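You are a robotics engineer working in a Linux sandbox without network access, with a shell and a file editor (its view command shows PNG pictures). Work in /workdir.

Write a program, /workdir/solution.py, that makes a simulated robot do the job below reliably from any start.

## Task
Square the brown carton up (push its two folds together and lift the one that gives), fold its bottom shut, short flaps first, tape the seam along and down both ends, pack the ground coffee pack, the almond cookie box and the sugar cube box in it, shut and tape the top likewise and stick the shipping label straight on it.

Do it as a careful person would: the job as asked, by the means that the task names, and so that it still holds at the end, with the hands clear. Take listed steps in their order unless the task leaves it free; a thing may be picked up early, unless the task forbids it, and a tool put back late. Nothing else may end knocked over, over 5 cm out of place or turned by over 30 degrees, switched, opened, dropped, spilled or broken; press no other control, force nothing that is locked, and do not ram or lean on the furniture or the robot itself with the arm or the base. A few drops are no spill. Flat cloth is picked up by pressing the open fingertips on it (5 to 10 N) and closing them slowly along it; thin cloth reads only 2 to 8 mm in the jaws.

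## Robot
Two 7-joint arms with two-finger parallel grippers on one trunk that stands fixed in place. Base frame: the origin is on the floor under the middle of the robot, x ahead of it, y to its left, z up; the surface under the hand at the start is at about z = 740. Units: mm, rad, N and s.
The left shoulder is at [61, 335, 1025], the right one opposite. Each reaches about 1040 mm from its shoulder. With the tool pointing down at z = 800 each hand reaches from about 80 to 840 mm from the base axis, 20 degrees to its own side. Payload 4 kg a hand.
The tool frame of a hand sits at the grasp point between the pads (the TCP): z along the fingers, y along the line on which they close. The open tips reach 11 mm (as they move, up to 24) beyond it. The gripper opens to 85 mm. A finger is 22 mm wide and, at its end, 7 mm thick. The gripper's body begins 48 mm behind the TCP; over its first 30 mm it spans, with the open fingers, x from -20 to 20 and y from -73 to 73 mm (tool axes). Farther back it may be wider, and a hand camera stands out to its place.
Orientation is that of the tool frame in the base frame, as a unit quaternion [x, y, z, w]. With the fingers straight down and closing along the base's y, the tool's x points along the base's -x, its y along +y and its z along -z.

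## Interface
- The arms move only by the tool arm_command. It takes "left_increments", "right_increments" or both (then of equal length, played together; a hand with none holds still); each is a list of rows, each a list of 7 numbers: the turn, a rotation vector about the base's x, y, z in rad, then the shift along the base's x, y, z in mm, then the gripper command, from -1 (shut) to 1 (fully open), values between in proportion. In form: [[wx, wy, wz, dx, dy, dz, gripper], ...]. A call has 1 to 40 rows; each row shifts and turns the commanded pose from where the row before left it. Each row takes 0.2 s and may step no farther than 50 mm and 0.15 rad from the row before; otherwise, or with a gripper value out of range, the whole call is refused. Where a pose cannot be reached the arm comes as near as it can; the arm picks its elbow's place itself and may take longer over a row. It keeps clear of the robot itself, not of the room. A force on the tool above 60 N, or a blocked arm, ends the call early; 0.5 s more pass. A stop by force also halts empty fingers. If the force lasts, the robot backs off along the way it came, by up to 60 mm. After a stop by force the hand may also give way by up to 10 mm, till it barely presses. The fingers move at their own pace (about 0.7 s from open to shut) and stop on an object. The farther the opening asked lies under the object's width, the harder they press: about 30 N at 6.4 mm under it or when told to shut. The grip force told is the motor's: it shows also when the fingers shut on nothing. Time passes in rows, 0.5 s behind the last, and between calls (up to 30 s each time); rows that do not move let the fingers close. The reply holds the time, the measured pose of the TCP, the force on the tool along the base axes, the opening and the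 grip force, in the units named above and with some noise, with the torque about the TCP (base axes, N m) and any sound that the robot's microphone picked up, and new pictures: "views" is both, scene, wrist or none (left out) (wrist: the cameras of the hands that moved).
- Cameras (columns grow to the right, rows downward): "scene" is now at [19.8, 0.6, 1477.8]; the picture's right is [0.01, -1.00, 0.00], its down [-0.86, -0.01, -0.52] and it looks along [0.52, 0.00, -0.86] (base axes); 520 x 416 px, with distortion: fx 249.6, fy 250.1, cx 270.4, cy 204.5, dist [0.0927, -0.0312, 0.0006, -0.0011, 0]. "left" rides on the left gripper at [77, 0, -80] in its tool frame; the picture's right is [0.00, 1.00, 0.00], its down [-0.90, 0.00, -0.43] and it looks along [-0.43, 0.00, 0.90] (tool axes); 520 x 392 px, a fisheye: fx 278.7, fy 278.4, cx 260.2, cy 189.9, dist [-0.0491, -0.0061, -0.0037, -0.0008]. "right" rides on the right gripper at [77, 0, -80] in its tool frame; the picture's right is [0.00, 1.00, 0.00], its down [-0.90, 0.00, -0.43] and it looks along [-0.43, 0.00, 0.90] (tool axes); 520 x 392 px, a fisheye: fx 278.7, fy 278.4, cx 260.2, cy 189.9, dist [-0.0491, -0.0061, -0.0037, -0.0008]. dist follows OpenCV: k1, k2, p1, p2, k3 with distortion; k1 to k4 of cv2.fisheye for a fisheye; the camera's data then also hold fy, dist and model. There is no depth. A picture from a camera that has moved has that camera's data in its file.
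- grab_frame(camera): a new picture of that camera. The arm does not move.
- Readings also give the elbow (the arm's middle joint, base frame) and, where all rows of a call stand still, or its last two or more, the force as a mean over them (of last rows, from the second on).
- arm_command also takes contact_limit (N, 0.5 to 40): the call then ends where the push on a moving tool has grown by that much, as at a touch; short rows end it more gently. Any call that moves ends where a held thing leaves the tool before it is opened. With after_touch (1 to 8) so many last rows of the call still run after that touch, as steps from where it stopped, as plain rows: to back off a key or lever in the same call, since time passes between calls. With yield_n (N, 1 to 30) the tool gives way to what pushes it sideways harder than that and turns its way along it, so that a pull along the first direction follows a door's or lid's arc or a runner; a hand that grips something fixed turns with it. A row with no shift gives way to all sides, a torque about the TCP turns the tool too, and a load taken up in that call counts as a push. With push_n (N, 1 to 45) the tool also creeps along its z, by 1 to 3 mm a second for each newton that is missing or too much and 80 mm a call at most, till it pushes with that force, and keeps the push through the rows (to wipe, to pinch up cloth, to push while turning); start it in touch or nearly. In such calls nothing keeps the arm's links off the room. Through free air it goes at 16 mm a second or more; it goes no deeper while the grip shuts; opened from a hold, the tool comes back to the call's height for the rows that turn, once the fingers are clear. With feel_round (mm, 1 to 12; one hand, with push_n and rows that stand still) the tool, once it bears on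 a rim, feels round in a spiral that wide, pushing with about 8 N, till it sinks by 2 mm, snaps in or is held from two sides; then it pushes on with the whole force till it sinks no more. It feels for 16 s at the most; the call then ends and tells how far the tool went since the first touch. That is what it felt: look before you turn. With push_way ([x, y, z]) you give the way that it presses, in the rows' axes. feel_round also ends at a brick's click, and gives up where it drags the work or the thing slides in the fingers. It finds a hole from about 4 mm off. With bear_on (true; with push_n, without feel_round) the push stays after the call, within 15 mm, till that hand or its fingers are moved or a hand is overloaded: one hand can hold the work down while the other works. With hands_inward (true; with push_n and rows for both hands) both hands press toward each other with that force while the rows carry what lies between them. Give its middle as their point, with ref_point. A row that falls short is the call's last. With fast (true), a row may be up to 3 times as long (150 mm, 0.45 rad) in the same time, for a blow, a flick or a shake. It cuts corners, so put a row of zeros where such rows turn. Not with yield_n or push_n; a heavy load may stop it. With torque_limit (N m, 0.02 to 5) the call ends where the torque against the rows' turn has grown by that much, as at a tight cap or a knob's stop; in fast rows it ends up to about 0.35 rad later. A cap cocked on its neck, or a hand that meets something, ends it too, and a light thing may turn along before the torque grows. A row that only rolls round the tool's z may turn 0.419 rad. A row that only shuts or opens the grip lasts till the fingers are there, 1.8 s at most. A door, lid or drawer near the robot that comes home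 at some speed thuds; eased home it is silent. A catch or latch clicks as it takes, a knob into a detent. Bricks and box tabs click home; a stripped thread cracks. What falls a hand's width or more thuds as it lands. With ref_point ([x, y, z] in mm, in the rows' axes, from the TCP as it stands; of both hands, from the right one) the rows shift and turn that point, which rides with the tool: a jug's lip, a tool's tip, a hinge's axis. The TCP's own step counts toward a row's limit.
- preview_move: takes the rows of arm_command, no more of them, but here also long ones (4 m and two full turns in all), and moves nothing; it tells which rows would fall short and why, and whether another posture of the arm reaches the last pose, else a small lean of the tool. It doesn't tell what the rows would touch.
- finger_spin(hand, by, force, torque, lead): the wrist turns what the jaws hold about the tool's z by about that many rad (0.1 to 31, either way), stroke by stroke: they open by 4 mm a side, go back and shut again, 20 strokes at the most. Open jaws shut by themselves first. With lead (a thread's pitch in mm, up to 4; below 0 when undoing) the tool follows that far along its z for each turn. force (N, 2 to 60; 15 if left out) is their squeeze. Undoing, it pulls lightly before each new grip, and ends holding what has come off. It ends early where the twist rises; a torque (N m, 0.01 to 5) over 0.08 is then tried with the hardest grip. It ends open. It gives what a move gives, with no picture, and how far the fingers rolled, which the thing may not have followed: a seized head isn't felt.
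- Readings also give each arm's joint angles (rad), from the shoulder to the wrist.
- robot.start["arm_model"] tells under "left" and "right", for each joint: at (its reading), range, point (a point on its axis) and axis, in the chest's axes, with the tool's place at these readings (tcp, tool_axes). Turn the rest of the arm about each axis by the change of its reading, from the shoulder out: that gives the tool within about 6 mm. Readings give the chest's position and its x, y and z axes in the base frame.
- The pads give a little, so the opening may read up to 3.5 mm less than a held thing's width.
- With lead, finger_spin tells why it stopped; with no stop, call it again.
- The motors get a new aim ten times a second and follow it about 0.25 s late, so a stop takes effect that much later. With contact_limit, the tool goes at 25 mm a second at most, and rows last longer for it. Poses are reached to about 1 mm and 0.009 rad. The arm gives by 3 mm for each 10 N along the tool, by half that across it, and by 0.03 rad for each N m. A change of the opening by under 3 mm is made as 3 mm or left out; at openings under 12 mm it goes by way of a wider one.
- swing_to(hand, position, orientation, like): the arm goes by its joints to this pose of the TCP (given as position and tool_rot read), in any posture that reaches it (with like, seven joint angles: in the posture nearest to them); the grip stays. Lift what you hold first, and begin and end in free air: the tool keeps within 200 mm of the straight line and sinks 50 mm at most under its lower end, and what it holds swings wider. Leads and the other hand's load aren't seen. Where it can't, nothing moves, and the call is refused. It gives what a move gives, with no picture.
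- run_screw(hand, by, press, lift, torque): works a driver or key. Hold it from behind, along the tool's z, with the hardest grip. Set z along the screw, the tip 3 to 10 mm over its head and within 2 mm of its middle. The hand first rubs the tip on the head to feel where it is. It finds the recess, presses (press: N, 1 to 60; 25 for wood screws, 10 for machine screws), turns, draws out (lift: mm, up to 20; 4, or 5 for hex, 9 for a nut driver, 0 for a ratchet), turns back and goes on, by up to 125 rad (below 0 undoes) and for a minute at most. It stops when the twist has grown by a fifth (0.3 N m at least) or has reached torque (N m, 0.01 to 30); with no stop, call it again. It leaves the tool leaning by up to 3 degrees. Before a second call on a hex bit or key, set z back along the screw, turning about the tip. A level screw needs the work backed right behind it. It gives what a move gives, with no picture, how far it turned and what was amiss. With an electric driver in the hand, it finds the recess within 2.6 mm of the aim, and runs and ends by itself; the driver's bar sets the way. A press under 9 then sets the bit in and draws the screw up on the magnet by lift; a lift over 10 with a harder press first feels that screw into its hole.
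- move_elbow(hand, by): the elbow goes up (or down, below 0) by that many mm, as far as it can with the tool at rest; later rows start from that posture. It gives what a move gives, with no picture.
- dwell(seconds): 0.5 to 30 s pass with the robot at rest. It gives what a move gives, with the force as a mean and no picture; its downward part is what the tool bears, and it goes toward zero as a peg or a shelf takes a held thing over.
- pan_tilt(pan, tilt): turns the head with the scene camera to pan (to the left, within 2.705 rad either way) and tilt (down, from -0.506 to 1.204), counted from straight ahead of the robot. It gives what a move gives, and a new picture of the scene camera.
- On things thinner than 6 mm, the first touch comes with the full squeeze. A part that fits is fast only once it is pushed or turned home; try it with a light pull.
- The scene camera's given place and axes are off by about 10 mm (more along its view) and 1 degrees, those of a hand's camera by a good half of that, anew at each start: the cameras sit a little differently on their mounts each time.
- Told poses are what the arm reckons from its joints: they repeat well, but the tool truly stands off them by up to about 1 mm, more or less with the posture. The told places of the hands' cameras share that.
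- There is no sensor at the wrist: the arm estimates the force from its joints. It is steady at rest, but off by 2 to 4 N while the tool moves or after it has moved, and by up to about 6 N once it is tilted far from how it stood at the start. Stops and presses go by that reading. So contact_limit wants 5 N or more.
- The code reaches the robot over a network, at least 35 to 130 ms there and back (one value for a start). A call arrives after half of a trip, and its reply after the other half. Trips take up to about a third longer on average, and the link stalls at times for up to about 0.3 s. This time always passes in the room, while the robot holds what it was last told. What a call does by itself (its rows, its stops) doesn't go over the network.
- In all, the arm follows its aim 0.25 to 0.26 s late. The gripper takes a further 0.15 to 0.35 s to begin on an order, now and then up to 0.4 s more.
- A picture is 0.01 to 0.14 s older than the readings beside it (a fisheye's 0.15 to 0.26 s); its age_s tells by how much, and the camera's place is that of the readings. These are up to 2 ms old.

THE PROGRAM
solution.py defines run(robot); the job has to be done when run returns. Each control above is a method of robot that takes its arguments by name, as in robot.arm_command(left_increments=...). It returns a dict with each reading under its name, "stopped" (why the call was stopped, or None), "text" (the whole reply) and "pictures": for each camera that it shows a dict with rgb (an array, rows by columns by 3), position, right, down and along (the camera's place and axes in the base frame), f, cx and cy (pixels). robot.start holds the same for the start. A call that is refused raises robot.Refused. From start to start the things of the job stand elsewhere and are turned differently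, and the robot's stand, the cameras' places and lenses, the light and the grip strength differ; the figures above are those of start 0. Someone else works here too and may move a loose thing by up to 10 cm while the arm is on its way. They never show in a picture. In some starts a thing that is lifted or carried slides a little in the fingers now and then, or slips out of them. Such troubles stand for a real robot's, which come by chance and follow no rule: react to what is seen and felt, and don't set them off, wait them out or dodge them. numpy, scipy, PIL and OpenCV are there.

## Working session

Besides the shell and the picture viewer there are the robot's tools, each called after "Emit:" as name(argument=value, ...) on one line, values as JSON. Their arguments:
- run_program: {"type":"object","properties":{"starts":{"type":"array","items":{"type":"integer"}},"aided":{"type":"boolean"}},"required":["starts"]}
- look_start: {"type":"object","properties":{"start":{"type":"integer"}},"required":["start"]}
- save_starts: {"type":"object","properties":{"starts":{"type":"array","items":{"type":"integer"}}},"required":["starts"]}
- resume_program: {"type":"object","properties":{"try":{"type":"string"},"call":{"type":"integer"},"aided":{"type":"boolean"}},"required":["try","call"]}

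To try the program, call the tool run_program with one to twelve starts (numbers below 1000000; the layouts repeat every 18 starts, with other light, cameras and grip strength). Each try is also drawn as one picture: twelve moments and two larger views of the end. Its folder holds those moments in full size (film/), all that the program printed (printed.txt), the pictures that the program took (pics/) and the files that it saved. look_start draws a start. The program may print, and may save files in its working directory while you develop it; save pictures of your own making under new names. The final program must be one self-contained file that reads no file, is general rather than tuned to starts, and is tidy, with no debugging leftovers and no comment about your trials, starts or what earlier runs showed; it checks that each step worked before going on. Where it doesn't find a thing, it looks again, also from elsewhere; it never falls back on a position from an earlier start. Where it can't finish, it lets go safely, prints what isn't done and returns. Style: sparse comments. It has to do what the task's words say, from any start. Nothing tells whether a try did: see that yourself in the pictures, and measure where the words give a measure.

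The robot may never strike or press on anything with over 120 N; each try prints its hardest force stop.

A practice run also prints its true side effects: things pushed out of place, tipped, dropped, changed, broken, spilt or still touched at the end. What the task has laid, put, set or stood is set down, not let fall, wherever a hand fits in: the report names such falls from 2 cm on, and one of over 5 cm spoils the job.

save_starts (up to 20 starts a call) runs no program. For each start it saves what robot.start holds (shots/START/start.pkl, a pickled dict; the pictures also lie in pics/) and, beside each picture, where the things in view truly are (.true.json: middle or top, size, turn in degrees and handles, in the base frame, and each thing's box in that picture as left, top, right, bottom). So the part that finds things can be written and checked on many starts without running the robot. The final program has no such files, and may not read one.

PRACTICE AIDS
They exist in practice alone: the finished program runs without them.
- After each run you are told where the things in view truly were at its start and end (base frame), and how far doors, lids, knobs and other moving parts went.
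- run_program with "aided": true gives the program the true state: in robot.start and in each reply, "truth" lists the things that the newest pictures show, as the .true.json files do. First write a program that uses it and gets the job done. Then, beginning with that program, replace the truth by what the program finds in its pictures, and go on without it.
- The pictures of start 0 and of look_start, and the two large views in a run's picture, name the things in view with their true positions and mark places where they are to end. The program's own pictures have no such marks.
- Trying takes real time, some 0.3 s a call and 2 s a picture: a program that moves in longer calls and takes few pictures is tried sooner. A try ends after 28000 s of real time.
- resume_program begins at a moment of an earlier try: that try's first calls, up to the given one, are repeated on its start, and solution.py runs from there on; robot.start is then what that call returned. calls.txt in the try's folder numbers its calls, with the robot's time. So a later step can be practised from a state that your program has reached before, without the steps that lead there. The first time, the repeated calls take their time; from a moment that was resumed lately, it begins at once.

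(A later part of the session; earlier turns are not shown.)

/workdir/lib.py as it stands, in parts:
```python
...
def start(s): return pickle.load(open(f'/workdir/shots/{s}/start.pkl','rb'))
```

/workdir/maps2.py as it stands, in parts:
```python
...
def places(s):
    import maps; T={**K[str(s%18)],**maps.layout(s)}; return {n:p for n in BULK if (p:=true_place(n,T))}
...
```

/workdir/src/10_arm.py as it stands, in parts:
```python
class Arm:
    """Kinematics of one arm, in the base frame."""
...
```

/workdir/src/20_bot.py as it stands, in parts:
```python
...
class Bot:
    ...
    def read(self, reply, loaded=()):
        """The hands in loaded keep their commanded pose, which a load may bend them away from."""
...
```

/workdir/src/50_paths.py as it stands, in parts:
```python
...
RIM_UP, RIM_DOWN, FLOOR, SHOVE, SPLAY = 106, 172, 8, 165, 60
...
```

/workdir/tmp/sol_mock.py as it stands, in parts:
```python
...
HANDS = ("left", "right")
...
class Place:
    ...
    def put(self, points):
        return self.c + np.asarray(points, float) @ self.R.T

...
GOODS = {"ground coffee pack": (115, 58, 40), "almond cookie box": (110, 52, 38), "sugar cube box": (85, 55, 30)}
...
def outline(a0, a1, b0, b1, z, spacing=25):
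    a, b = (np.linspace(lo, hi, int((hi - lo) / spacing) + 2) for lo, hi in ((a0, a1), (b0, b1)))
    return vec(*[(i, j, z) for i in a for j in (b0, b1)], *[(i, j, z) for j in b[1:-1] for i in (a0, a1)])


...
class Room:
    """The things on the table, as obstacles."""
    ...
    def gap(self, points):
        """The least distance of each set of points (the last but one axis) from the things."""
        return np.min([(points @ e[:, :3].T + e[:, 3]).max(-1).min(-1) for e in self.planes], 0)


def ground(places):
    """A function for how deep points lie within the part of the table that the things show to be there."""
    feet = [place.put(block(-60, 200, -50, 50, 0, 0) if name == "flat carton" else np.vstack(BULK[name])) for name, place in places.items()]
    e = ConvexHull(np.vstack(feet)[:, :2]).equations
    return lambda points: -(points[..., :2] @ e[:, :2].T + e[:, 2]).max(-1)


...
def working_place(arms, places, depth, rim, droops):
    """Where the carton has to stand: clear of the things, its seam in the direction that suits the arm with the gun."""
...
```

```bash
cd /workdir && sed -n 1,420p src/70_job.py
```

```text
class Job:
    def __init__(self, robot):
        self.bot = Bot(robot)
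        self.eyes = Eyes(self.bot)
        self.places, self.box, self.depth = {}, None, None
        self.droops = (0, 35)

    def others(self, *names):
        return {k: v for k, v in self.places.items() if k not in names}

    def park(self, *hands):
        spots = {h: vec(450, -60 + 440 * SIDE[h], 1060) for h in hands}
        paths = {h: [(p, FORWARD, 85)] for h, p in spots.items() if norm(p - self.bot.p[h]) > 10}
        if paths:
            self.bot.travel(paths)

    def survey(self):
        """Finds all things from the head, then has the hands' cameras look closer."""
        bot = self.bot
        self.park(*HANDS)
        self.eyes.calibrate()
        self.places = self.eyes.survey()
        left = [n for n in self.places if n != "leaflet"]
        for _ in range(4):
            poses = {}
            for h in HANDS:
                own = np.array([middle(n, self.places[n]) for n in left if (n in ("flat carton", "tape gun")) == (h == "right")])
                if len(own):
                    ahead = own[own[:, 0] > own[:, 0].max() - 270]
                    poses[h] = vec(np.clip(ahead[:, 0].mean() + 40, 380, 690), (ahead[:, 1].min() + ahead[:, 1].max()) / 2, SAFE)
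            if len(poses) == 2:
                poses["left"][1] = max(poses["left"][1], poses["right"][1] + 260)
            bot.travel({h: [reaching(h, (p, FORWARD, 85))] for h, p in poses.items()}, settle=1)
            for h in poses:
                seen = self.eyes.closer(h, {n: self.places[n] for n in left})
                self.places.update(seen)
                left = [n for n in left if n not in seen]
            if not left:
                break
        self.depth = ground(self.places)

    def refind(self, name, cams):
        """Looks at a thing once more; tells whether it still lies where it did."""
        before, now = self.places[name], self.eyes.find(name, self.places[name], cams)
        if now is None:
            self.park(*HANDS)
            now = self.eyes.search(name)
        self.places[name] = now
        return norm(now.c - before.c) < 14 and abs(wrap(now.yaw - before.yaw)) < 6

    def slide(self, goal):
        """Drags the flat carton under the fingertips of both hands."""
        bot, flat = self.bot, self.places["flat carton"]
        turn = wrap(-90 - (flat.yaw + goal.yaw) / 2)

        def way(h, z):
            return [press_pose(h, slide_place(self.places["flat carton"], goal, k), turn, z) for k in np.linspace(0, 1, 6)]
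        bot.travel({h: way(h, 110)[:1] + way(h, 6) for h in HANDS}, 880, settle=1)
        if not self.refind("flat carton", HANDS):
            return
        bot.both(lambda h: way(h, 25)[:1], step=30)
        bot.both(lambda h: way(h, 5.5)[:1], step=6, settle=1)
        bot.both(lambda h: way(h, 5.5), step=18, turn=0.08, settle=1)
        bot.both(lambda h: way(h, 110)[-1:], settle=1)
        self.places["flat carton"] = goal
        self.refind("flat carton", HANDS)

    def square(self):
        """Pushes the folds together, lifts the left one and bends it past upright so that the tube stays open."""
        bot = self.bot
        for _ in range(6):
            flat = self.places["flat carton"]
            goal = squaring_place(bot.arm, self.places)
            if goal is not flat:
                self.slide(goal)
                continue

            def folds(h, z=0, gap=8):
                flat = self.places["flat carton"]
                return shifted(lifter_pose(flat, 0, 200 + gap) if h == "left" else blocker_pose(flat, 0, gap + 1), Z * z)
            ways = opening_paths(flat)
            bot.travel({h: [folds(h, 85), folds(h), *ways[h][::4], ways[h][-1]] for h in HANDS}, 870, settle=1)
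            if not self.refind("flat carton", HANDS):
                continue
            bot.both(lambda h: [folds(h, 62)])
            if not bot.both(lambda h: [folds(h)], step=8, touch=12) and bot.both(lambda h: [folds(h, 0, -9)], step=4, touch=8):
                break
            bot.both(lambda h: [shifted(bot.pose(h), Z * 90)])
        else:
            raise Trouble("the flat carton can't be taken by its folds")
        flat = self.places["flat carton"]
        flat = flat.moved(flat.local((bot.p["left"] + bot.p["right"]) / 2)[0] - 70, 0)
        bot.play(opening_paths(flat), step=25, settle=1)
        dbg_peek(bot, "open")
        bot.go("right", bending_pose(flat, 105, 35), bending_pose(flat, 105, 10), step=40)
        bot.go("right", *(bending_pose(flat, a) for a in (105, 109, 114)), step=8)
        dbg_peek(bot, "taken")
        bot.play({"left": [shifted(bot.pose("left"), Z * 30 - flat.e1 * 60)], "right": [bending_pose(flat, a) for a in (120, 125, 129)]}, step=20, settle=1)
        dbg_peek(bot, "bent")
        bot.wait(12)
        bot.go("right", *(bending_pose(flat, a) for a in range(125, 99, -5)), bending_pose(flat, 94, 8), bending_pose(flat, 92, 45), step=14)
        self.box = flat.moved(170 - SHOVE, 0, 90)
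        dbg_peek(bot, "free")
        del self.places["flat carton"]

    def look_over(self, state, top):
        """Measures the carton from above with the right hand's camera; the left hand waits beside it."""
        p = self.bot.p["left"]
        aside = vec(430, max(p[1], self.box.c[1] + 270), max(p[2], 1000))
        self.bot.travel({"right": [overlook_pose(self.box, top)], "left": [(aside, FORWARD, 85)]}, 1000, settle=1)
        box = self.eyes.carton(state, self.box, "right")
        if box is None:
            raise Trouble("the carton isn't seen " + state)
        self.box = box

    def carry(self, path, down):
        """Takes the carton between both hands along path(hand, gap) and sets it down at down(hand, lift, gap)."""
        bot = self.bot
        bot.travel({h: [shifted(path(h, 45)[0], Z * 60), *path(h, -6)[::3], down(h, 0, -6), down(h, 60, 45)] for h in HANDS})
        bot.both(lambda h: path(h, 45)[:1] + path(h, 22)[:1], settle=3)
        free = dict(bot.force)
        for gap in (-6, -10, -14):
            bot.both(lambda h: path(h, gap)[:1], step=6, settle=3)
            squeeze = np.mean([(bot.force[h] - free[h]) @ self.box.e2 * SIDE[h] for h in HANDS])
            dbg("   squeeze %.1f at %d" % (squeeze, gap))
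            if squeeze > 6:
                break
        else:
            raise Trouble("the hands don't hold the carton")
        bot.both(lambda h: path(h, gap) + [down(h, 12, gap)], step=25, settle=2)
        dbg_peek(bot, "over")
        bot.both(lambda h: [down(h, -2, gap)], step=4, settle=1)
        dbg_peek(bot, "set")
        bot.both(lambda h: [shifted(bot.pose(h), down(h, 0, 8)[0] - down(h, 0, gap)[0])], step=8)
        bot.both(lambda h: [down(h, 25, 30), down(h, 130, 60)], step=35)

    def stand(self):
        """Squares the tube between the hands and stands it bottom up."""
        self.look_over("lying", 208)
        tube, spot = self.box, working_place(self.bot.arm, self.places, self.depth, RIM_DOWN, self.droops)
        self.carry(lambda h, gap: standing_path(h, tube, spot, gap), lambda h, lift, gap: clamp_pose(h, spot, 121 + lift, 180, gap, *STAND_HOLD))
        self.box = spot
        self.look_over("open, bottom up", 241)

    def flip(self):
        self.look_over("shut, bottom up", RIM_DOWN + 4)
        box, spot = self.box, working_place(self.bot.arm, self.places, self.depth, RIM_UP, self.droops)
        self.carry(lambda h, gap: flipping_path(h, box, spot, gap), lambda h, lift, gap: clamp_pose(h, spot, 55 + lift, 0, gap, *FLIP_HOLD))
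        self.box = spot

    def spread(self, rim, angle):
        """Bends the long flaps outward: their creases give, and there is room for a hand."""
        bot, flaps = self.bot, spread_flaps(self.box, rim)
        bot.travel({h: [shifted(f.pose(0, 8), Z * 60 - f.out * 50), f.pose(0, 8), f.pose(angle)] for h, f in flaps.items()}, TABLE + rim + 144)
        bot.both(lambda h: [shifted(flaps[h].pose(0, 8), Z * 50), flaps[h].pose(0, 8)], step=20)
        bot.both(lambda h: [flaps[h].pose(a) for a in np.linspace(0, angle, 6)], step=14, settle=angle // 14)
        dbg_peek(bot, "spread")
        bot.both(lambda h: [flaps[h].pose(0.7 * angle), flaps[h].pose(0.4 * angle), shifted(flaps[h].pose(0.35 * angle), Z * 80)], step=25)
        self.look_over("open" if rim == RIM_UP else "open, bottom up", rim + 70)

    def shut(self, rim, splay):
        """Folds the short flaps, then the long ones, which stand out by up to splay; the left hand stays on the seam."""
        bot, box = self.bot, self.box
        short, long = short_flaps(box, rim), long_flaps(box, rim)

        def fold(h):
            return [long[h].pose(a) for a in range(-splay, 91, 15)] + [long[h].pose(90, -3 - 5 * (h == "left"))]
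        span, side = span_pose(box, rim), side_pose(box, rim)
        onto = [reaching("left", (span[0] + Z * 85 + box.e2 * 40, tool(-Z, -box.e1 - box.e2), 85)), reaching("left", shifted(span, Z * 55))]
        ways = {h: [shifted(f.pose(0, 22), Z * 50), f.pose(0, 22), f.pose(120), *long[h].approach(splay), long[h].pose(90)] for h, f in short.items()}
        ways["left"] += [*onto, span, side]
        bot.travel(ways, TABLE + rim + 120)
        bot.both(lambda h: [short[h].pose(0, 22)], step=25)
        bot.both(lambda h: [short[h].pose(a) for a in range(0, 121, 15)], step=14, settle=12)
        dbg_peek(bot, "short")
        press = tips_at(tool(-Z, -box.e2), box.at(0, -38, rim - 24), 85)
        off = {h: [f.pose(70), shifted(f.pose(60), Z * 75)] for h, f in short.items()}
        bot.play({"left": off["left"] + long["left"].approach(splay), "right": off["right"] + [shifted(press, Z * 115), shifted(press, Z * 70)]}, step=40)
        bot.go("right", press, step=14, settle=1)
        dbg_peek(bot, "pressed")
        bot.go("left", *fold("left"), step=16, settle=1)
        dbg_peek(bot, "long 1")
        bot.go("right", shifted(press, Z * 115), *long["right"].approach(splay))
        bot.go("right", *fold("right"), step=16, settle=6)
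        dbg_peek(bot, "long 2")
        off = {h: [f.pose(60), shifted(f.pose(45), Z * 40)] for h, f in long.items()}
        bot.play({"left": off["left"] + onto[:1], "right": off["right"] + [(box.at(0, -210, rim + 130), FORWARD, 60)]})
        bot.go("left", onto[1], settle=2)
        free = bot.force["left"][2]
        bot.go("left", shifted(span, Z * 20), shifted(span, -Z * 15), step=12, settle=3)
        bot.shift("left", Z * np.clip((bot.force["left"][2] - free - 24) / 2, -8, 5), settle=3)
        dbg_peek(bot, "span %.1f" % (bot.force["left"][2] - free))
        box = self.eyes.carton("shut, bottom up" if rim == RIM_DOWN else "shut", box, "left")
        if box is None or not 10 < bot.force["left"][2] - free < 40:
            raise Trouble("the flaps don't shut")
        self.box = box

    def fetch_gun(self):
        bot = self.bot

        def grip(z):
            gun = self.places["tape gun"]
            return gun.at(*GUN_GRIP[:2], 29 + GUN_GRIP[2] + z), gun.R @ FORWARD, 55
        for _ in range(4):
            bot.travel({"right": [grip(110), grip(0), grip(250)]}, 960, settle=1)
            if not self.refind("tape gun", ["right"]):
                continue
            bot.go("right", grip(50))
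            if not bot.go("right", grip(0), step=8, touch=15) and 16 < bot.jaws("right", 0, 6) < 28:
                bot.go("right", (*grip(120)[:2], 0), (*grip(270)[:2], 0), step=35, settle=2, carrying=True)
                return self.eyes.gun(Gun())
            bot.jaws("right", 55)
        raise Trouble("the tape gun can't be taken")

    def return_gun(self, gun):
        """Lowers the gun onto its place; if its nose hangs, it turns level in the fingers as it lands."""
        bot, home = self.bot, self.places["tape gun"]

        def grip(z):
            return home.at(*gun.p[:2], max(29 + gun.p[2], 27) + z), home.R @ FORWARD, 0
        hang = 205 * sind(max(gun.droop, 0))
        bot.travel({"right": [grip(250), grip(0)]}, carrying=True)
        bot.go("right", grip(hang + 20), carrying=True)
        bot.go("right", grip(0), step=10, settle=1)
        bot.jaws("right", 55)
        bot.shift("right", Z * 110, settle=1)
        self.refind("tape gun", ["right"])

    def tape(self, rim):
        """Rolls tape up the far wall, along the seam and down the near wall, and cuts it there."""
        bot, box, top = self.bot, self.box, rim + 4
        gun = self.fetch_gun()

        def roll(*marks, **how):
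            """Returns how far the roller is held off its last mark, along the carton's axes."""
            bot.go("right", *(gun.pose(box, *m) for m in marks), carrying=True, **how)
            dbg_roller(bot, gun, box, marks[-1])
            return box.local(gun.roller(bot.p["right"], bot.R["right"])) - (marks[-1][0], 0, marks[-1][1])

        def lay(where, *marks, **how):
            bot.heard = ""
            give = roll(*marks, settle=2, **how)
            if "rip" not in bot.heard:
                dbg("   NO RIP", where)
            return give
        bot.travel({"right": gun.course(box, top, FAR_LEAN)}, carrying=True)
        roll((140, top + 20, FAR_LEAN), (130, top - 50, FAR_LEAN), step=30, settle=2)
        gun = self.eyes.gun(gun)
        far = 108
        for _ in range(4):
            give = roll((far, top - 50, FAR_LEAN), step=4, settle=2)[0]
            if give > 6.5:
                break
            far -= min(8.5 - give, 7)
        else:
            raise Trouble("the tape gun doesn't meet the carton")
        lay("up the far end", (far, top - 3, FAR_LEAN), step=6)
        over = top + 6
        give = lay("onto the top", (far, top, FAR_LEAN), (far - 2, top + 4, FAR_LEAN), (far - 6, over, FAR_LEAN), (80, over, FAR_LEAN), step=4)[2]
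        over += np.clip(give - 4, -4, 4)
        roll((78, over, FAR_LEAN))
        dbg_peek(bot, "on top", "left")
        side = side_pose(box, rim)
        bot.play({"left": [shifted(span_pose(box, rim), Z * 12), (side[0] + box.e2 * 40 - box.e1 * 60 + Z * 60, tool(-Z - box.e2 * 0.5, -box.e1 - box.e2), 85),
                           shifted(side, Z * 15)], "right": [bot.pose("right")]}, carrying="right")
        bot.go("left", shifted(side, -Z * 19), step=10, settle=2)
        dbg_peek(bot, "side", "left")
        gun = self.eyes.gun(gun)
        lay("along the seam", (0, over, FAR_LEAN), step=8)
        lay("along the seam", (-96, over, NEAR_LEAN), step=8)
        dbg_peek(bot, "near")
        free = roll((-105, over, NEAR_LEAN), (-113, top + 4, NEAR_LEAN), (-117, top - 1, NEAR_LEAN), (-117, top - 6, NEAR_LEAN), step=3, settle=2)[0]
        dbg_peek(bot, "round")
        near = -110
        for _ in range(4):
            give = free - roll((near, top - 6, NEAR_LEAN), step=3, settle=2)[0]
            if give > 3.5:
                break
            near += min(2 * (4.5 - give), 4)
        lay("down the near end", (near, top - 35, NEAR_LEAN), step=5)
        lay("down the near end", (near, top - 62, NEAR_LEAN), step=5)
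        dbg_peek(bot, "down")
        for push, depth, lean in ((0, 61, -46), (0, 56, -42), (0, 52, -38), (2, 49, -35), (4, 46, -32)):
            roll((near + push, top - depth, lean), step=6, settle=2)
            if "snap" in bot.heard:
                break
        else:
            dbg("   NO SNAP")
        roll((-135, top - 55, -38), step=8)
        dbg_peek(bot, "cut")
        roll((-135, top - 30, -30, -120), (-80, top + 20, -25, -170), step=30)
        self.droops = (gun.droop,)
        bot.go("left", shifted(side, Z * 30 + box.e2 * 30), shifted(side, Z * 100 + box.e2 * 80))
        self.return_gun(gun)
        dbg_inspect(self, rim)

    def drag(self, name, room):
        bot, size = self.bot, GOODS[name]
        h, R, d = dragging(bot.arm, room, self.depth, self.places[name], size)
        dbg("   drag", name, h, d)

        def over(z):
            return drag_pose(R, self.places[name], size, z)
        self.park(OTHER[h])
        bot.travel({h: [over(90), over(0), shifted(over(0), d), shifted(over(150), d)]}, 990, settle=1)
        if self.refind(name, [h]):
            bot.go(h, over(15), step=30)
            if bot.go(h, over(-8), step=4, touch=5):
                bot.go(h, shifted(bot.pose(h), -Z * 3), shifted(bot.pose(h), d - Z * 3), step=8, settle=1)
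                self.places[name] = Place(*(self.places[name].c + d)[:2], self.places[name].yaw)
            bot.shift(h, Z * 110, settle=1)
            self.refind(name, [h])

    def pick(self, name):
        """Takes one of the goods and tells with which hand; one that lies badly is dragged to a better place first."""
        bot, size = self.bot, GOODS[name]

        def grasp(z):
            return grasp_pose(self.places[name], size, z)
        for _ in range(8):
            room = Room({**self.others(name), "open carton": self.box})
            choice = grasping(bot.arm, room, self.places[name], size)
            if not choice:
                self.drag(name, room)
                continue
            h, self.places[name] = choice
            self.park(OTHER[h])
            bot.travel({h: [grasp(85), grasp(0), grasp(200)]}, 990, settle=1)
            if not self.refind(name, [h]):
                continue
            bot.go(h, grasp(35))
            if not bot.go(h, grasp(0), step=8, touch=10) and abs(bot.jaws(h, size[1] - 8) + 1.5 - size[1]) < 5:
                bot.go(h, (*grasp(215)[:2], bot.grip[h]), step=35, settle=1, carrying=True)
                return h
            bot.jaws(h, size[1] + 18)
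        raise Trouble("the %s can't be taken" % name)

    def pack(self):
        bot = self.bot
        for name, along, level in (("ground coffee pack", 36, FLOOR), ("almond cookie box", -36, FLOOR), ("sugar cube box", 31, FLOOR + 40)):
            size, h = GOODS[name], self.pick(name)
            self.eyes.held(h, name)
            p, R, _ = stow_pose(self.box, size, along, level)
            held = bot.grip[h]
            bot.travel({h: [(p + Z * (200 - level), R, held), (p, R, held)]}, 965, carrying=True)
            bot.go(h, (p + Z * 14, R, held), step=20, carrying=True)
            bot.go(h, (p - Z * 3, R, held), step=4, touch=6)
            dbg_peek(bot, "stowed", h)
            bot.jaws(h, size[1] + 12)
            bot.shift(h, Z * (200 - level), step=30, settle=1)
            del self.places[name]
            self.eyes.carton("open", self.box, h)

    def label(self):
        """Takes the label by its free end, holds it to a long flap while the other hand sticks it, then presses it all over."""
        bot = self.bot
        self.look_over("shut", RIM_UP + 4)
        self.park("right")
        box, goal, top = self.box, self.box.moved(0, 38), RIM_UP + 4

        def ways(angle):
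            beside, on, lay = label_poses(self.places["label"], goal, top, angle)
            return ([dipped(beside, 145, 35), dipped(beside, 50, 12), beside, on, shifted(on, Z * 20), dipped(on, 125, 35)],
                    [dipped(lay, 80, 20), shifted(lay, Z * 30), lay, shifted(lay, -box.e1 * 40)])
        for _ in range(4):
            angle = max((72, 56, 40, 24), key=lambda a: min(0.06, bot.arm["left"].best(sum(ways(a), []))[0]))
            dbg("   label angle", angle, [round(bot.arm["left"].best(sum(ways(a), []))[0], 2) for a in (72, 56, 40, 24)])
            bot.travel({"left": sum(ways(angle), [])}, 960)
            bot.go("left", ways(angle)[0][1], settle=1)
            if self.refind("label", ["left"]):
                break
        else:
            raise Trouble("the label can't be taken")
        label = self.places["label"]
        beside, on, lay = label_poses(label, goal, top, angle)
        bot.go("left", beside, step=25)
        bot.go("left", on, step=10, settle=1)
        bot.jaws("left", 0, 5)
        bot.shift("left", Z * 20, step=7)
        bot.go("left", (*shifted(dipped(on, 125, 35), -label.e1 * 20)[:2], 0), step=30, settle=1)
        self.eyes.held("left", "label")
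        bot.travel({"left": ways(angle)[1]}, 930, step=35)
        bot.go("left", ways(angle)[1][1], step=25)
        finger = tips_at(tool(-Z + box.e2 * 0.6, -box.e2), goal.at(28, -5, top), 0, 11)
        bot.travel({"right": [shifted(finger, Z * 80 - box.e2 * 50), finger]}, 960)
        bot.go("left", lay, step=8, settle=1)
        dbg_peek(bot, "label down", "right")
        bot.go("right", shifted(finger, Z * 25), step=25)
        bot.go("right", shifted(finger, -Z * 8), step=4, touch=8)
        bot.go("left", (lay[0] + Z * 3, lay[1], 16), settle=3)
        bot.shift("left", -box.e1 * 40, step=6)
        dbg_peek(bot, "label free", "right")
        aside = (box.at(0, 260, top + 150), tool(-Z + lay[1][:, 2], lay[1][:, 0]), 16)
        bot.play({"left": [shifted(bot.pose("left"), Z * 40 + box.e2 * 20), aside], "right": [shifted(finger, Z * 40)]})
        R = tool(-Z, box.e1)
        for a in (36, 0, -36):
            dab = tips_at(R, goal.at(a, 0, top), 26)
            bot.go("right", shifted(dab, Z * 25), shifted(dab, Z * 8), step=25)
            bot.go("right", shifted(dab, -Z * 10), step=4, touch=8)
            bot.go("right", shifted(dab, Z * 25), step=15)
        bot.travel({"right": [overlook_pose(box, top - 40)]}, 900, settle=1)
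        self.eyes.carton("shut", box, "right")
        self.park("right")

    def steps(self):
        return (("finding the things", self.survey), ("squaring the carton", self.square), ("standing it bottom up", self.stand),
                ("folding the bottom", lambda: (self.spread(RIM_DOWN, 45), self.shut(RIM_DOWN, 30))), ("taping the bottom", lambda: self.tape(RIM_DOWN)),
                ("turning the carton over", self.flip), ("opening the top", lambda: self.spread(RIM_UP, 85)), ("packing", self.pack),
                ("folding the top", lambda: self.shut(RIM_UP, SPLAY)), ("taping the top", lambda: self.tape(RIM_UP)), ("labelling", self.label))


def middle(name, place):
    return place.at(70 * (name == "flat carton"), 0)


def run(robot):
    robot = dbg_robot(robot)
    job = Job(robot)
```

```bash
cd /workdir && sed -n 420,440p src/70_job.py; cat mk.py; cat dv.py; cat dev/cam.py; ls dev; cat lib.py; cat mockall.sh; cat lg
```

```text
    job = Job(robot)
    steps = job.steps()
    for k, (name, step) in enumerate(steps):
        if dbg_stage(job, k, name): continue
        try:
            step()
        except (Trouble, robot.Refused) as trouble:
            dbg_fail(job, trouble)
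            print("Stopped: %s. Not done: %s." % (trouble, ", ".join(n for n, _ in steps[k:])))
            return
    dbg_stage(job, len(steps), "end")
"""mk.py [truth|final] [until=K] [resume=RUN:STAGE] [nopeek] -> solution.py"""
import sys,re,glob,py_compile,pickle,base64
a=sys.argv[1:]; opt=dict(x.split('=') for x in a if '=' in x)
files=sorted(glob.glob('/workdir/src/[0-9]*.py'))
if 'truth' in a: files=[f for f in files if '44_eyes' not in f]
if 'final' in a: files=[f for f in files if '05_dbg' not in f and '45_truth' not in f]
parts=[open(f).read() for f in files]
if 'truth' not in a: parts=[p.split('\n\nclass Eyes:\n    """Stand-in')[0] for p in parts]
s=''.join(parts)
if 'final' in a: s=''.join(l for l in s.splitlines(True) if not re.search(r'\bdbg\w*\(',l))
r=None
if 'resume' in opt:
    run,k=opt['resume'].split(':'); r=open(f'/workdir/runs/{run}/stage{k}.txt').read(); print('resume at call',pickle.loads(base64.b64decode(r))['calls'])
s=s.replace('RESUME, UNTIL, PEEK = None, 99, True','RESUME, UNTIL, PEEK = %r, %s, %s'%(r,opt.get('until',99),'nopeek' not in a))
s=s.replace('KNOWN, START = None','KNOWN, START = '+open('/workdir/tmp/known.json').read())
out=opt.get('out','/workdir/solution.py'); open(out,'w').write(s); py_compile.compile(out,doraise=True); print(s.count('\n'),'lines')
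import json,glob,os,sys
exec(open('/workdir/dev/base.py').read()); exec(open('/workdir/dev/cam.py').read())
from tools_view import montage
def loadpic(path):
    path=path.replace('.png','')
    d=json.load(open(path+'.json')); d['rgb']=cv2.imread(path+'.png')[...,::-1].copy(); return d
def load(path): return View(loadpic(path))
def plane(v,o,ex,ey,rx,ry,res=0.25,grid=10):
    a=np.arange(rx[0],rx[1],res); b=np.arange(ry[1],ry[0],-res)
    P=np.asarray(o,float)+a[None,:,None]*np.asarray(ex,float)+b[:,None,None]*np.asarray(ey,float)
    im=v.sample(P)[...,::-1].copy()
    if grid:
        ov=im.copy()
        for g in range(int(np.ceil(rx[0]/grid))*grid,int(rx[1]),grid):
            c=int(round((g-rx[0])/res)); cv2.line(ov,(c,0),(c,im.shape[0]),(255,255,0) if g%(5*grid) else (0,255,0),1)
            if g%(2*grid)==0: cv2.putText(im,str(g),(c+2,12),0,0.4,(0,255,255),1); cv2.putText(ov,str(g),(c+2,12),0,0.4,(0,255,255),1)
        for g in range(int(np.ceil(ry[0]/grid))*grid,int(ry[1]),grid):
            c=int(round((ry[1]-g)/res)); cv2.line(ov,(0,c),(im.shape[1],c),(255,255,0) if g%(5*grid) else (0,255,0),1)
            if g%(2*grid)==0: cv2.putText(im,str(g),(2,c-2),0,0.4,(0,255,255),1); cv2.putText(ov,str(g),(2,c-2),0,0.4,(0,255,255),1)
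        im=cv2.addWeighted(im,0.7,ov,0.3,0)
    return im
def save(n,im): cv2.imwrite('/workdir/tmp/'+n+'.png',im)
exec(open('/workdir/dev/kin.py').read())
import pickle
def start(s): return pickle.load(open(f'/workdir/shots/{s}/start.pkl','rb'))
def things(s):
    T={}
    for c in ('scene','left','right'):
        for t in json.load(open(f'/workdir/shots/{s}/pics/000_{c}.true.json'))['things']: T[t['name']]=t
    return T
def follow(arm,q,poses,verbose=True):
    p,R,_,_=arm.forward(q); allok=True
    for name,p1,R1 in poses:
        a=turn_between(R,R1); n=int(max(np.linalg.norm(p1-p)/30,np.linalg.norm(a)/0.1))+1; ok=True; m=9
        for k in range(1,n+1):
            q,o=arm.inverse(p+(p1-p)*k/n,Rot.from_rotvec(a*k/n).as_matrix()@R,q); ok&=o
        p,R=p1,R1; pts=arm.forward(q)[2]; allok&=ok
        if verbose: print(name.ljust(10),'ok ' if ok else 'BAD',np.round(q,2),'elbow',np.round(pts[3]),'wrist',np.round(pts[5]))
    return q,allok


class View:
    """A picture with the camera that took it."""

    def __init__(self, pic):
        self.rgb = np.asarray(pic["rgb"])
        self.eye = vec(*pic["position"])
        self.axes = Rot.from_matrix(np.column_stack([pic["right"], pic["down"], pic["along"]])).as_matrix()
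        self.f = vec(pic["f"], pic.get("fy", pic["f"]))
        self.c = vec(pic["cx"], pic["cy"])
        self.k = np.zeros(5)
        d = np.asarray(pic.get("dist", []), float)
        self.k[:len(d)] = d
        self.fisheye = pic.get("model") == "fisheye"

    def project(self, P):
        q = (np.asarray(P, float) - self.eye) @ self.axes
        x, y, z = q[..., 0], q[..., 1], q[..., 2]
        k = self.k
        if self.fisheye:
            r = np.maximum(np.hypot(x, y), 1e-9)
            t = np.arctan2(r, z)
            s = t * (1 + t**2 * (k[0] + t**2 * (k[1] + t**2 * (k[2] + t**2 * k[3])))) / r
            uv, bad = np.stack([x * s, y * s], -1), t > 1.25
        else:
            x, y = x / np.maximum(z, 1e-6), y / np.maximum(z, 1e-6)
            r = x * x + y * y
            s = 1 + r * (k[0] + r * (k[1] + r * k[4]))
            uv = np.stack([x * s + 2 * k[2] * x * y + k[3] * (r + 2 * x * x),
                           y * s + k[2] * (r + 2 * y * y) + 2 * k[3] * x * y], -1)
            bad = r > 2.6
        return np.where(bad[..., None], -1e4, uv * self.f + self.c)

    def rays(self, uv):
        uv = np.asarray(uv, float)
        K = np.array([[self.f[0], 0, self.c[0]], [0, self.f[1], self.c[1]], [0, 0, 1]])
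        pts = uv.reshape(-1, 1, 2)
        xy = cv2.fisheye.undistortPoints(pts, K, self.k[:4]) if self.fisheye else cv2.undistortPoints(pts, K, self.k)
        d = np.concatenate([xy.reshape(-1, 2), np.ones((len(pts), 1))], 1) @ self.axes.T
        return (d / np.linalg.norm(d, axis=1, keepdims=True)).reshape(uv.shape[:-1] + (3,))

    def at_height(self, uv, z):
        d = self.rays(uv)
        return self.eye + d * ((z - self.eye[2]) / d[..., 2])[..., None]

    def sample(self, P, image=None):
        uv = self.project(P).astype(np.float32)
        return cv2.remap(self.rgb if image is None else image, uv[..., 0], uv[..., 1], cv2.INTER_LINEAR)
base.py
cam.py
dbg.py
e1.py
e2.py
e3.py
e4.py
e5.py
e6.py
kin.py
import glob,pickle,os,sys,json
os.chdir('/workdir/tmp')
src=''.join(open(f).read() for f in sorted(glob.glob('/workdir/src/[0-9]*.py')) if '45_truth' not in f)
exec(src)
exec(open('/workdir/src/45_truth.py').read().split('\n\nclass Eyes:')[0])
os.chdir('/workdir')
def start(s): return pickle.load(open(f'/workdir/shots/{s}/start.pkl','rb'))
#!/bin/bash
cd /workdir; python3 mk.py truth out=tmp/sol_mock.py >/dev/null || exit
(python3 mock.py ${1:-35} 0 2 4 6 8 10 12 14 16 > tmp/k1 2>&1 & python3 mock.py ${2:-0} 1 3 5 7 9 11 13 15 17 > tmp/k2 2>&1; wait); cat tmp/k1 tmp/k2 | sed -e 's/left/L/g;s/right/R/g' -e 's/ calls=[0-9]* cpu=[0-9]*//' | grep -v '^ *$' | cut -c1-200
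#!/bin/bash
# lg RUN_start FROM TO : compact log
grep -v "^        q" runs/$1/log.txt | sed -e 's/stopped in //' -e 's/the force on the tool changed by as muc[a-z]*/touch/' -e 's/ \(bb\|bt\|fb\|ft\|lb\|lt\|rb\|rt\)=-\?[01]\b//g' | sed -n "${2:-1},${3:-400}p" | cut -c1-${4:-150}
```

```bash
cd /workdir && cat mock.py; cat maps2.py | head -50; ls shots | wc -l; ls shots/0 shots/0/pics; ls runs | tail -20
```

```text
"""Kinematic stand-in: python3 mock.py DROOP S... ; reports unreachable rows, near misses with things and between the hands."""
import sys,json,numpy as np,importlib.util,os,time
os.environ['MOCK_DROOP']=sys.argv[1]
from scipy.spatial.transform import Rotation as Rot
from scipy.spatial import cKDTree
import dv,maps
LEAF=json.load(open('/workdir/tmp/leaf.json')) if os.path.exists('/workdir/tmp/leaf.json') else {}
class Refused(Exception): pass
class Mock:
    Refused=Refused
    def __init__(s,n,m):
        s.m=m; s.start=dv.start(n); T=maps.layout(n)
        if 'carton leaflet' not in T: T['carton leaflet']=LEAF.get(str(n%18)) or dict(centre=[max(p[0] for p in maps.rect(T['brown carton']['centre'],T['brown carton']['yaw'],-100,240,-120,120))+130,-250,873],yaw=-90)
        s.start['truth']=[dict(t,name=k) for k,t in T.items()]; s.t=0; s.tp=0; s.n=0; s.pics=0; s.notes={}; s.swings=[]
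        s.arm={h:m.Arm(s.start,h) for h in m.HANDS}; s.q={h:s.arm[h].at.copy() for h in m.HANDS}
        s.p={h:np.array(s.start[h+'_position']) for h in m.HANDS}; s.R={h:Rot.from_quat(s.start[h+'_tool_rot']).as_matrix() for h in m.HANDS}; s.w={h:85 for h in m.HANDS}
    def note(s,kind,v):
        k=(s.m.dbg_where(),kind); s.notes[k]=min(s.notes.get(k,1e9),v)
    def reply(s,stop=None,heard=''):
        r=dict(s.start); r.update(text='',t=s.t,stopped=stop,heard=heard); s.n+=1; w=s.m.dbg_where().split(':')[0]; job=s.m.JOB[0]
        for h in s.m.HANDS:
            r[h+'_position']=list(s.p[h]); r[h+'_tool_rot']=list(Rot.from_matrix(s.R[h]).as_quat()); r[h+'_joint angles']=list(s.q[h])
            r[h+'_grip_width']=21 if w=='fetch_gun' and s.w[h]==0 else s.w[h]+6 if w=='pick' else s.w[h]
            r[h+'_elbow']=list(s.arm[h].forward(s.q[h])[2][3]); F=np.zeros(3)
            if w=='carry' and np.linalg.norm(s.p['left']-s.p['right'])<200: F[1]=12*s.m.SIDE[h]
            if w=='shut' and s.p[h][2]<(920 if job.box and 'ground coffee pack' in job.places else 854): F[2]=23
            r[h+'_wrist_force']=list(F)
        return r
    def check(s,hands):
        m=s.m; job=m.JOB[0]; pts={h:m.hand_points((s.p[h],s.R[h],s.w[h])) for h in m.HANDS}; w=m.dbg_where().split(':')[0]
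        d=cKDTree(pts['left']).query(pts['right'])[0].min()
        if d<(4 if w in('shut','tape') else 12 if w=='square' else 20): s.note('hands',d)
        A,B=(s.arm[h].forward(s.q[h])[2] for h in m.HANDS); L=np.linspace(0,1,8)[:,None]
        seg=lambda P,t:np.vstack([P[3]+(P[5]-P[3])*L,P[5]+(t-P[5])*L*0.55])
        d=cKDTree(seg(A,s.p['left'])).query(seg(B,s.p['right']))[0].min()
        if d<125: s.note('arms',d)
        for h in hands:
            if pts[h][:,2].min()<741: s.note(h+' table',pts[h][:,2].min()-740)
            for n,p in [*job.places.items()]+[('open carton',job.box)]*(w in('pick','drag')):
                if n=='flat carton' or (n=='tape gun' and w in('fetch_gun','return_gun','tape') and h=='right') or (n in m.GOODS and w in('pick','pack','drag') and n==next(k for k in m.GOODS if k in job.places)) or (n=='label' and w=='label'): continue
                key=(n,id(p))
                if key not in s.rooms: s.rooms[key]=(m.Room({n:p}),p)
                g=s.rooms[key][0].gap(pts[h])
                if g<4: s.note(h+' '+n,g)
    rooms={}
    def arm_command(s,**k):
        m=s.m; hs=[h for h in m.HANDS if k.get(h+'_increments')]; ln={len(k[h+'_increments']) for h in hs}; assert len(ln)==1; n=ln.pop(); assert 1<=n<=40
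        for i in range(n):
            for h in hs:
                r=k[h+'_increments'][i]; a=np.array(r[:3]); d=np.array(r[3:6])
                assert np.linalg.norm(d)<=50 and np.linalg.norm(a)<=0.15 and abs(r[6])<=1,(h,r)
                s.p[h]=s.p[h]+d; s.R[h]=Rot.from_rotvec(a).as_matrix()@s.R[h]; s.w[h]=(r[6]+1)*42.5
                s.q[h],ok=s.arm[h].inverse(s.p[h],s.R[h],s.q[h])
                lim=np.nonzero(np.minimum(s.q[h]-s.arm[h].range[:,0],s.arm[h].range[:,1]-s.q[h])<0.01)[0]+1
                if not ok: s.note(h+' UNR %s'%lim,-np.linalg.norm(s.arm[h].forward(s.q[h])[0]-s.p[h]))
                elif len(lim): s.note(h+' limit %s'%lim,0)
                s.t+=(max(0.2,np.linalg.norm(d)/25) if 'contact_limit' in k else 0.2)/len(hs)
            s.check(hs)
        s.t+=0.6; w=m.dbg_where().split(':')[0]
        touch=k.get('contact_limit') in (6,8) and w in('square','tape') or w=='drag' and 'contact_limit' in k
        r=s.reply('row %d changed by'%n if touch else None,'rip snap')
        job=m.JOB[0]
        if w=='tape' and abs(s.p['right'][2]-s.p['left'][2]-140)<40: r['right_position']=list(s.p['right']+job.box.e1*7)
        return r
    def swing_to(s,hand,position,orientation,like=None):
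        s.p[hand]=np.array(position); s.R[hand]=Rot.from_quat(orientation).as_matrix(); q=s.q[hand]; s.q[hand],ok=s.arm[hand].inverse(s.p[hand],s.R[hand],like); s.t+=1+3*np.abs(q-s.q[hand]).max()
        s.swings.append('%s%s%.0f'%(s.m.dbg_where()[:4],hand[0].upper()+'!'*int(q[5]*s.q[hand][5]<0),np.abs(q-s.q[hand]).max()))
        return s.reply()
    def grab_frame(s,camera): s.t+=0.1; s.pics+=1; return s.reply()
    def dwell(s,seconds): s.t+=seconds; return s.reply()
    def __getattr__(s,n): return lambda **k: s.reply()
if __name__=='__main__':
    for n in map(int,sys.argv[2:]):
        os.makedirs(f'/workdir/tmp/mock{n}',exist_ok=True); os.chdir(f'/workdir/tmp/mock{n}'); t=time.time()
        sp=importlib.util.spec_from_file_location('sol','/workdir/tmp/sol_mock.py'); m=importlib.util.module_from_spec(sp); sp.loader.exec_module(m)
        r=Mock(n,m); m.run(r); print('start %d t=%.0f calls=%d cpu=%.0f'%(n,r.t,r.n,time.time()-t),' '.join(r.swings),'\n    ','; '.join('%s %s %.0f'%(*k,v) for k,v in list(r.notes.items())[:5]),flush=True)
exec(open('/workdir/lib.py').read())
K=json.load(open('tmp/known.json'))['K']
def places(s):
    import maps; T={**K[str(s%18)],**maps.layout(s)}; return {n:p for n in BULK if (p:=true_place(n,T))}
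COL={"flat carton":(90,130,170),"tape gun":(60,60,220),"label":(40,40,40),"leaflet":(200,200,200),"ground coffee pack":(0,0,200),"almond cookie box":(0,200,230),"sugar cube box":(200,100,0)}
def draw(s,sc=0.22):
    im=np.full((int(800*sc),int(1150*sc),3),255,np.uint8)
    px=lambda P:np.int32(np.column_stack([(500-P[:,1])*sc,(1050-P[:,0])*sc]))
    for n,p in places(s).items():
        for part in BULK[n]: cv2.polylines(im,[cv2.convexHull(px(p.put(part)))],True,COL[n],1,cv2.LINE_AA)
    for r in (700,850): cv2.circle(im,tuple(int(v) for v in px(vec([61,335,0]))[0]),int(r*sc),(220,255,220),1)
    cv2.putText(im,str(s),(4,16),0,0.55,(0,0,0),1); cv2.rectangle(im,(0,0),(im.shape[1]-1,im.shape[0]-1),(0,0,0)); return im
if __name__=='__main__':
    ims=[draw(s) for s in range(18)]; ims+=[ims[0]*0+255]*2
    cv2.imwrite('tmp/m.png',np.vstack([np.hstack(ims[i:i+5]) for i in range(0,20,5)]))
    for s in range(18):
        P=places(s); print(s,' '.join('%s %d,%d,%d'%(n.split()[-2 if ' ' in n else 0][:4],*P[n].c[:2],wrap(P[n].yaw)) for n in ('label','sugar cube box','leaflet') if n in P), 'gap %.0f'%Room({'label':P['label']}).gap(P['sugar cube box'].put(outline(-42,42,-27,27,72))))
63
shots/0:
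pics
start.pkl

shots/0/pics:
000_left.json
000_left.png
000_left.true.json
000_right.json
000_right.png
000_right.true.json
000_scene.json
000_scene.png
000_scene.true.json
019_start22
020_start22
021_start22
022_start14
022_start22
022_start9
023_start14
023_start22
023_start9
024_start14
024_start17
024_start9
025_start17
026_start14
026_start9
027_start9
028_start9
029_start9
030_start9
031_start9
```

```bash
cd /workdir && python3 maps2.py
```

```text
0 labe 531,30,-3 cube 463,172,114 leaf 689,-181,-1 gap 39
1 labe 582,26,5 cube 431,22,-124 gap 52
2 labe 552,194,9 cube 431,173,-70 leaf 606,-130,-3 gap 37
3 labe 567,22,-1 cube 475,-22,176 gap -2
4 labe 545,132,12 cube 446,121,-172 leaf 694,-165,-4 gap 4
5 labe 706,77,-4 cube 614,103,-106 gap 12
6 labe 662,91,-33 cube 775,-126,72 gap 90
7 labe 540,38,-30 cube 397,121,80 leaf 664,-240,1 gap 75
8 labe 706,-26,0 cube 568,13,-75 gap 50
9 labe 757,175,18 cube 645,192,104 leaf 873,-152,9 gap 23
10 labe 664,119,-7 cube 504,125,-86 gap 74
11 labe 697,100,-14 cube 579,28,-16 leaf 724,-261,-2 gap 29
12 labe 688,-61,0 cube 578,-66,-154 leaf 728,-427,2 gap 9
13 labe 628,152,-38 cube 352,195,153 gap 147
14 labe 668,101,-3 cube 512,117,173 leaf 732,-241,0 gap 62
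15 labe 697,102,13 cube 725,-33,-152 gap 41
16 labe 625,25,0 cube 519,96,44 leaf 743,-295,0 gap 32
17 labe 653,36,2 cube 514,24,-113 gap 46
```

View /workdir/tmp/m.png

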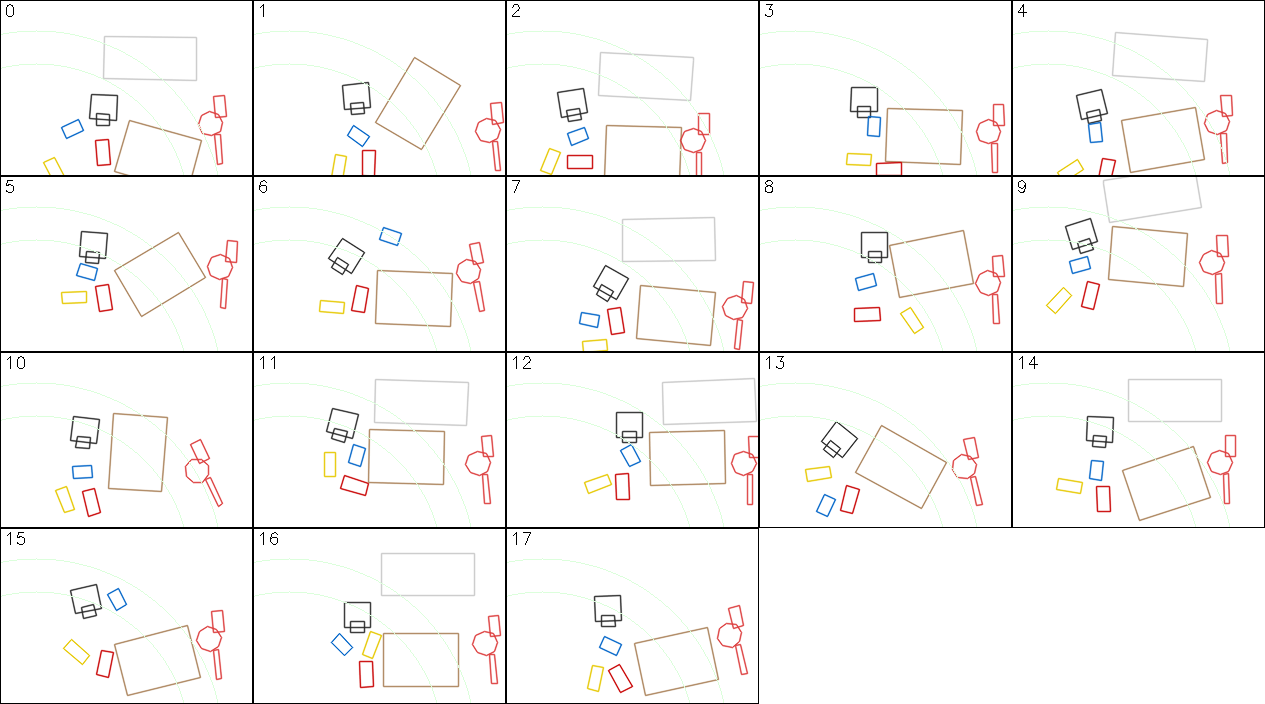

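```bash
cd /workdir && cat > tmp/t1.py <<'EOF'
exec(open('/workdir/maps2.py').read().split('COL=')[0])
for s in range(18):
    P=places(s); st=start(s); arms={h:Arm(st,h) for h in HANDS}; depth=ground(P)
    fixed={k:v for k,v in P.items() if k not in GOODS and k!='flat carton'}
    w0=working_place(arms,fixed,depth,RIM_UP,(0,35))
    w1=working_place(arms,{k:v for k,v in P.items() if k!='flat carton'},depth,RIM_UP,(0,35))
    out=[]
    for n,size in GOODS.items():
        g=Room({'open carton':w0}).gap(P[n].put(outline(-size[0]/2,size[0]/2,-size[1]/2,size[1]/2,20)))
        out.append('%s %d'%(n.split()[1],g))
    print(s,'w0 %d,%d,%d'%(*w0.c[:2],w0.yaw),'w1 %d,%d,%d'%(*w1.c[:2],w1.yaw),' '.join(out))
EOF
time python3 tmp/t1.py
```

```text
0 w0 450,-230,18 w1 450,-230,18 coffee 146 cookie 374 cube 236
1 w0 480,-240,14 w1 480,-240,14 coffee 118 cookie 241 cube 127
2 w0 430,-130,33 w1 430,-130,33 coffee 156 cookie 261 cube 115
3 w0 470,-250,13 w1 510,-220,13 coffee 52 cookie 169 cube 93
4 w0 450,-190,23 w1 450,-190,23 coffee 163 cookie 300 cube 157
5 w0 530,-200,14 w1 530,-200,14 coffee 108 cookie 205 cube 133
6 w0 520,-210,13 w1 520,-220,12 coffee 87 cookie 200 cube 117
7 w0 430,-240,19 w1 430,-240,19 coffee 112 cookie 212 cube 207
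8 w0 460,-210,20 w1 420,-200,25 coffee 68 cookie -20 cube 48
9 w0 540,-170,16 w1 540,-170,16 coffee 164 cookie 293 cube 182
10 w0 440,-160,28 w1 440,-160,28 coffee 117 cookie 218 cube 90
11 w0 470,-210,18 w1 470,-240,15 coffee 92 cookie 182 cube 78
12 w0 460,-220,18 w1 460,-260,13 coffee 59 cookie 142 cube 16
13 w0 460,-200,21 w1 460,-200,21 coffee 149 cookie 230 cube 259
14 w0 470,-210,18 w1 470,-210,18 coffee 169 cookie 273 cube 160
15 w0 470,-210,18 w1 460,-230,17 coffee 91 cookie 192 cube 148
16 w0 480,-240,14 w1 420,-280,14 coffee 112 cookie 47 cube 178
17 w0 450,-220,19 w1 460,-250,14 coffee 91 cookie 178 cube 72
real	0m16.163s
user	0m16.070s
sys	0m0.065s
```

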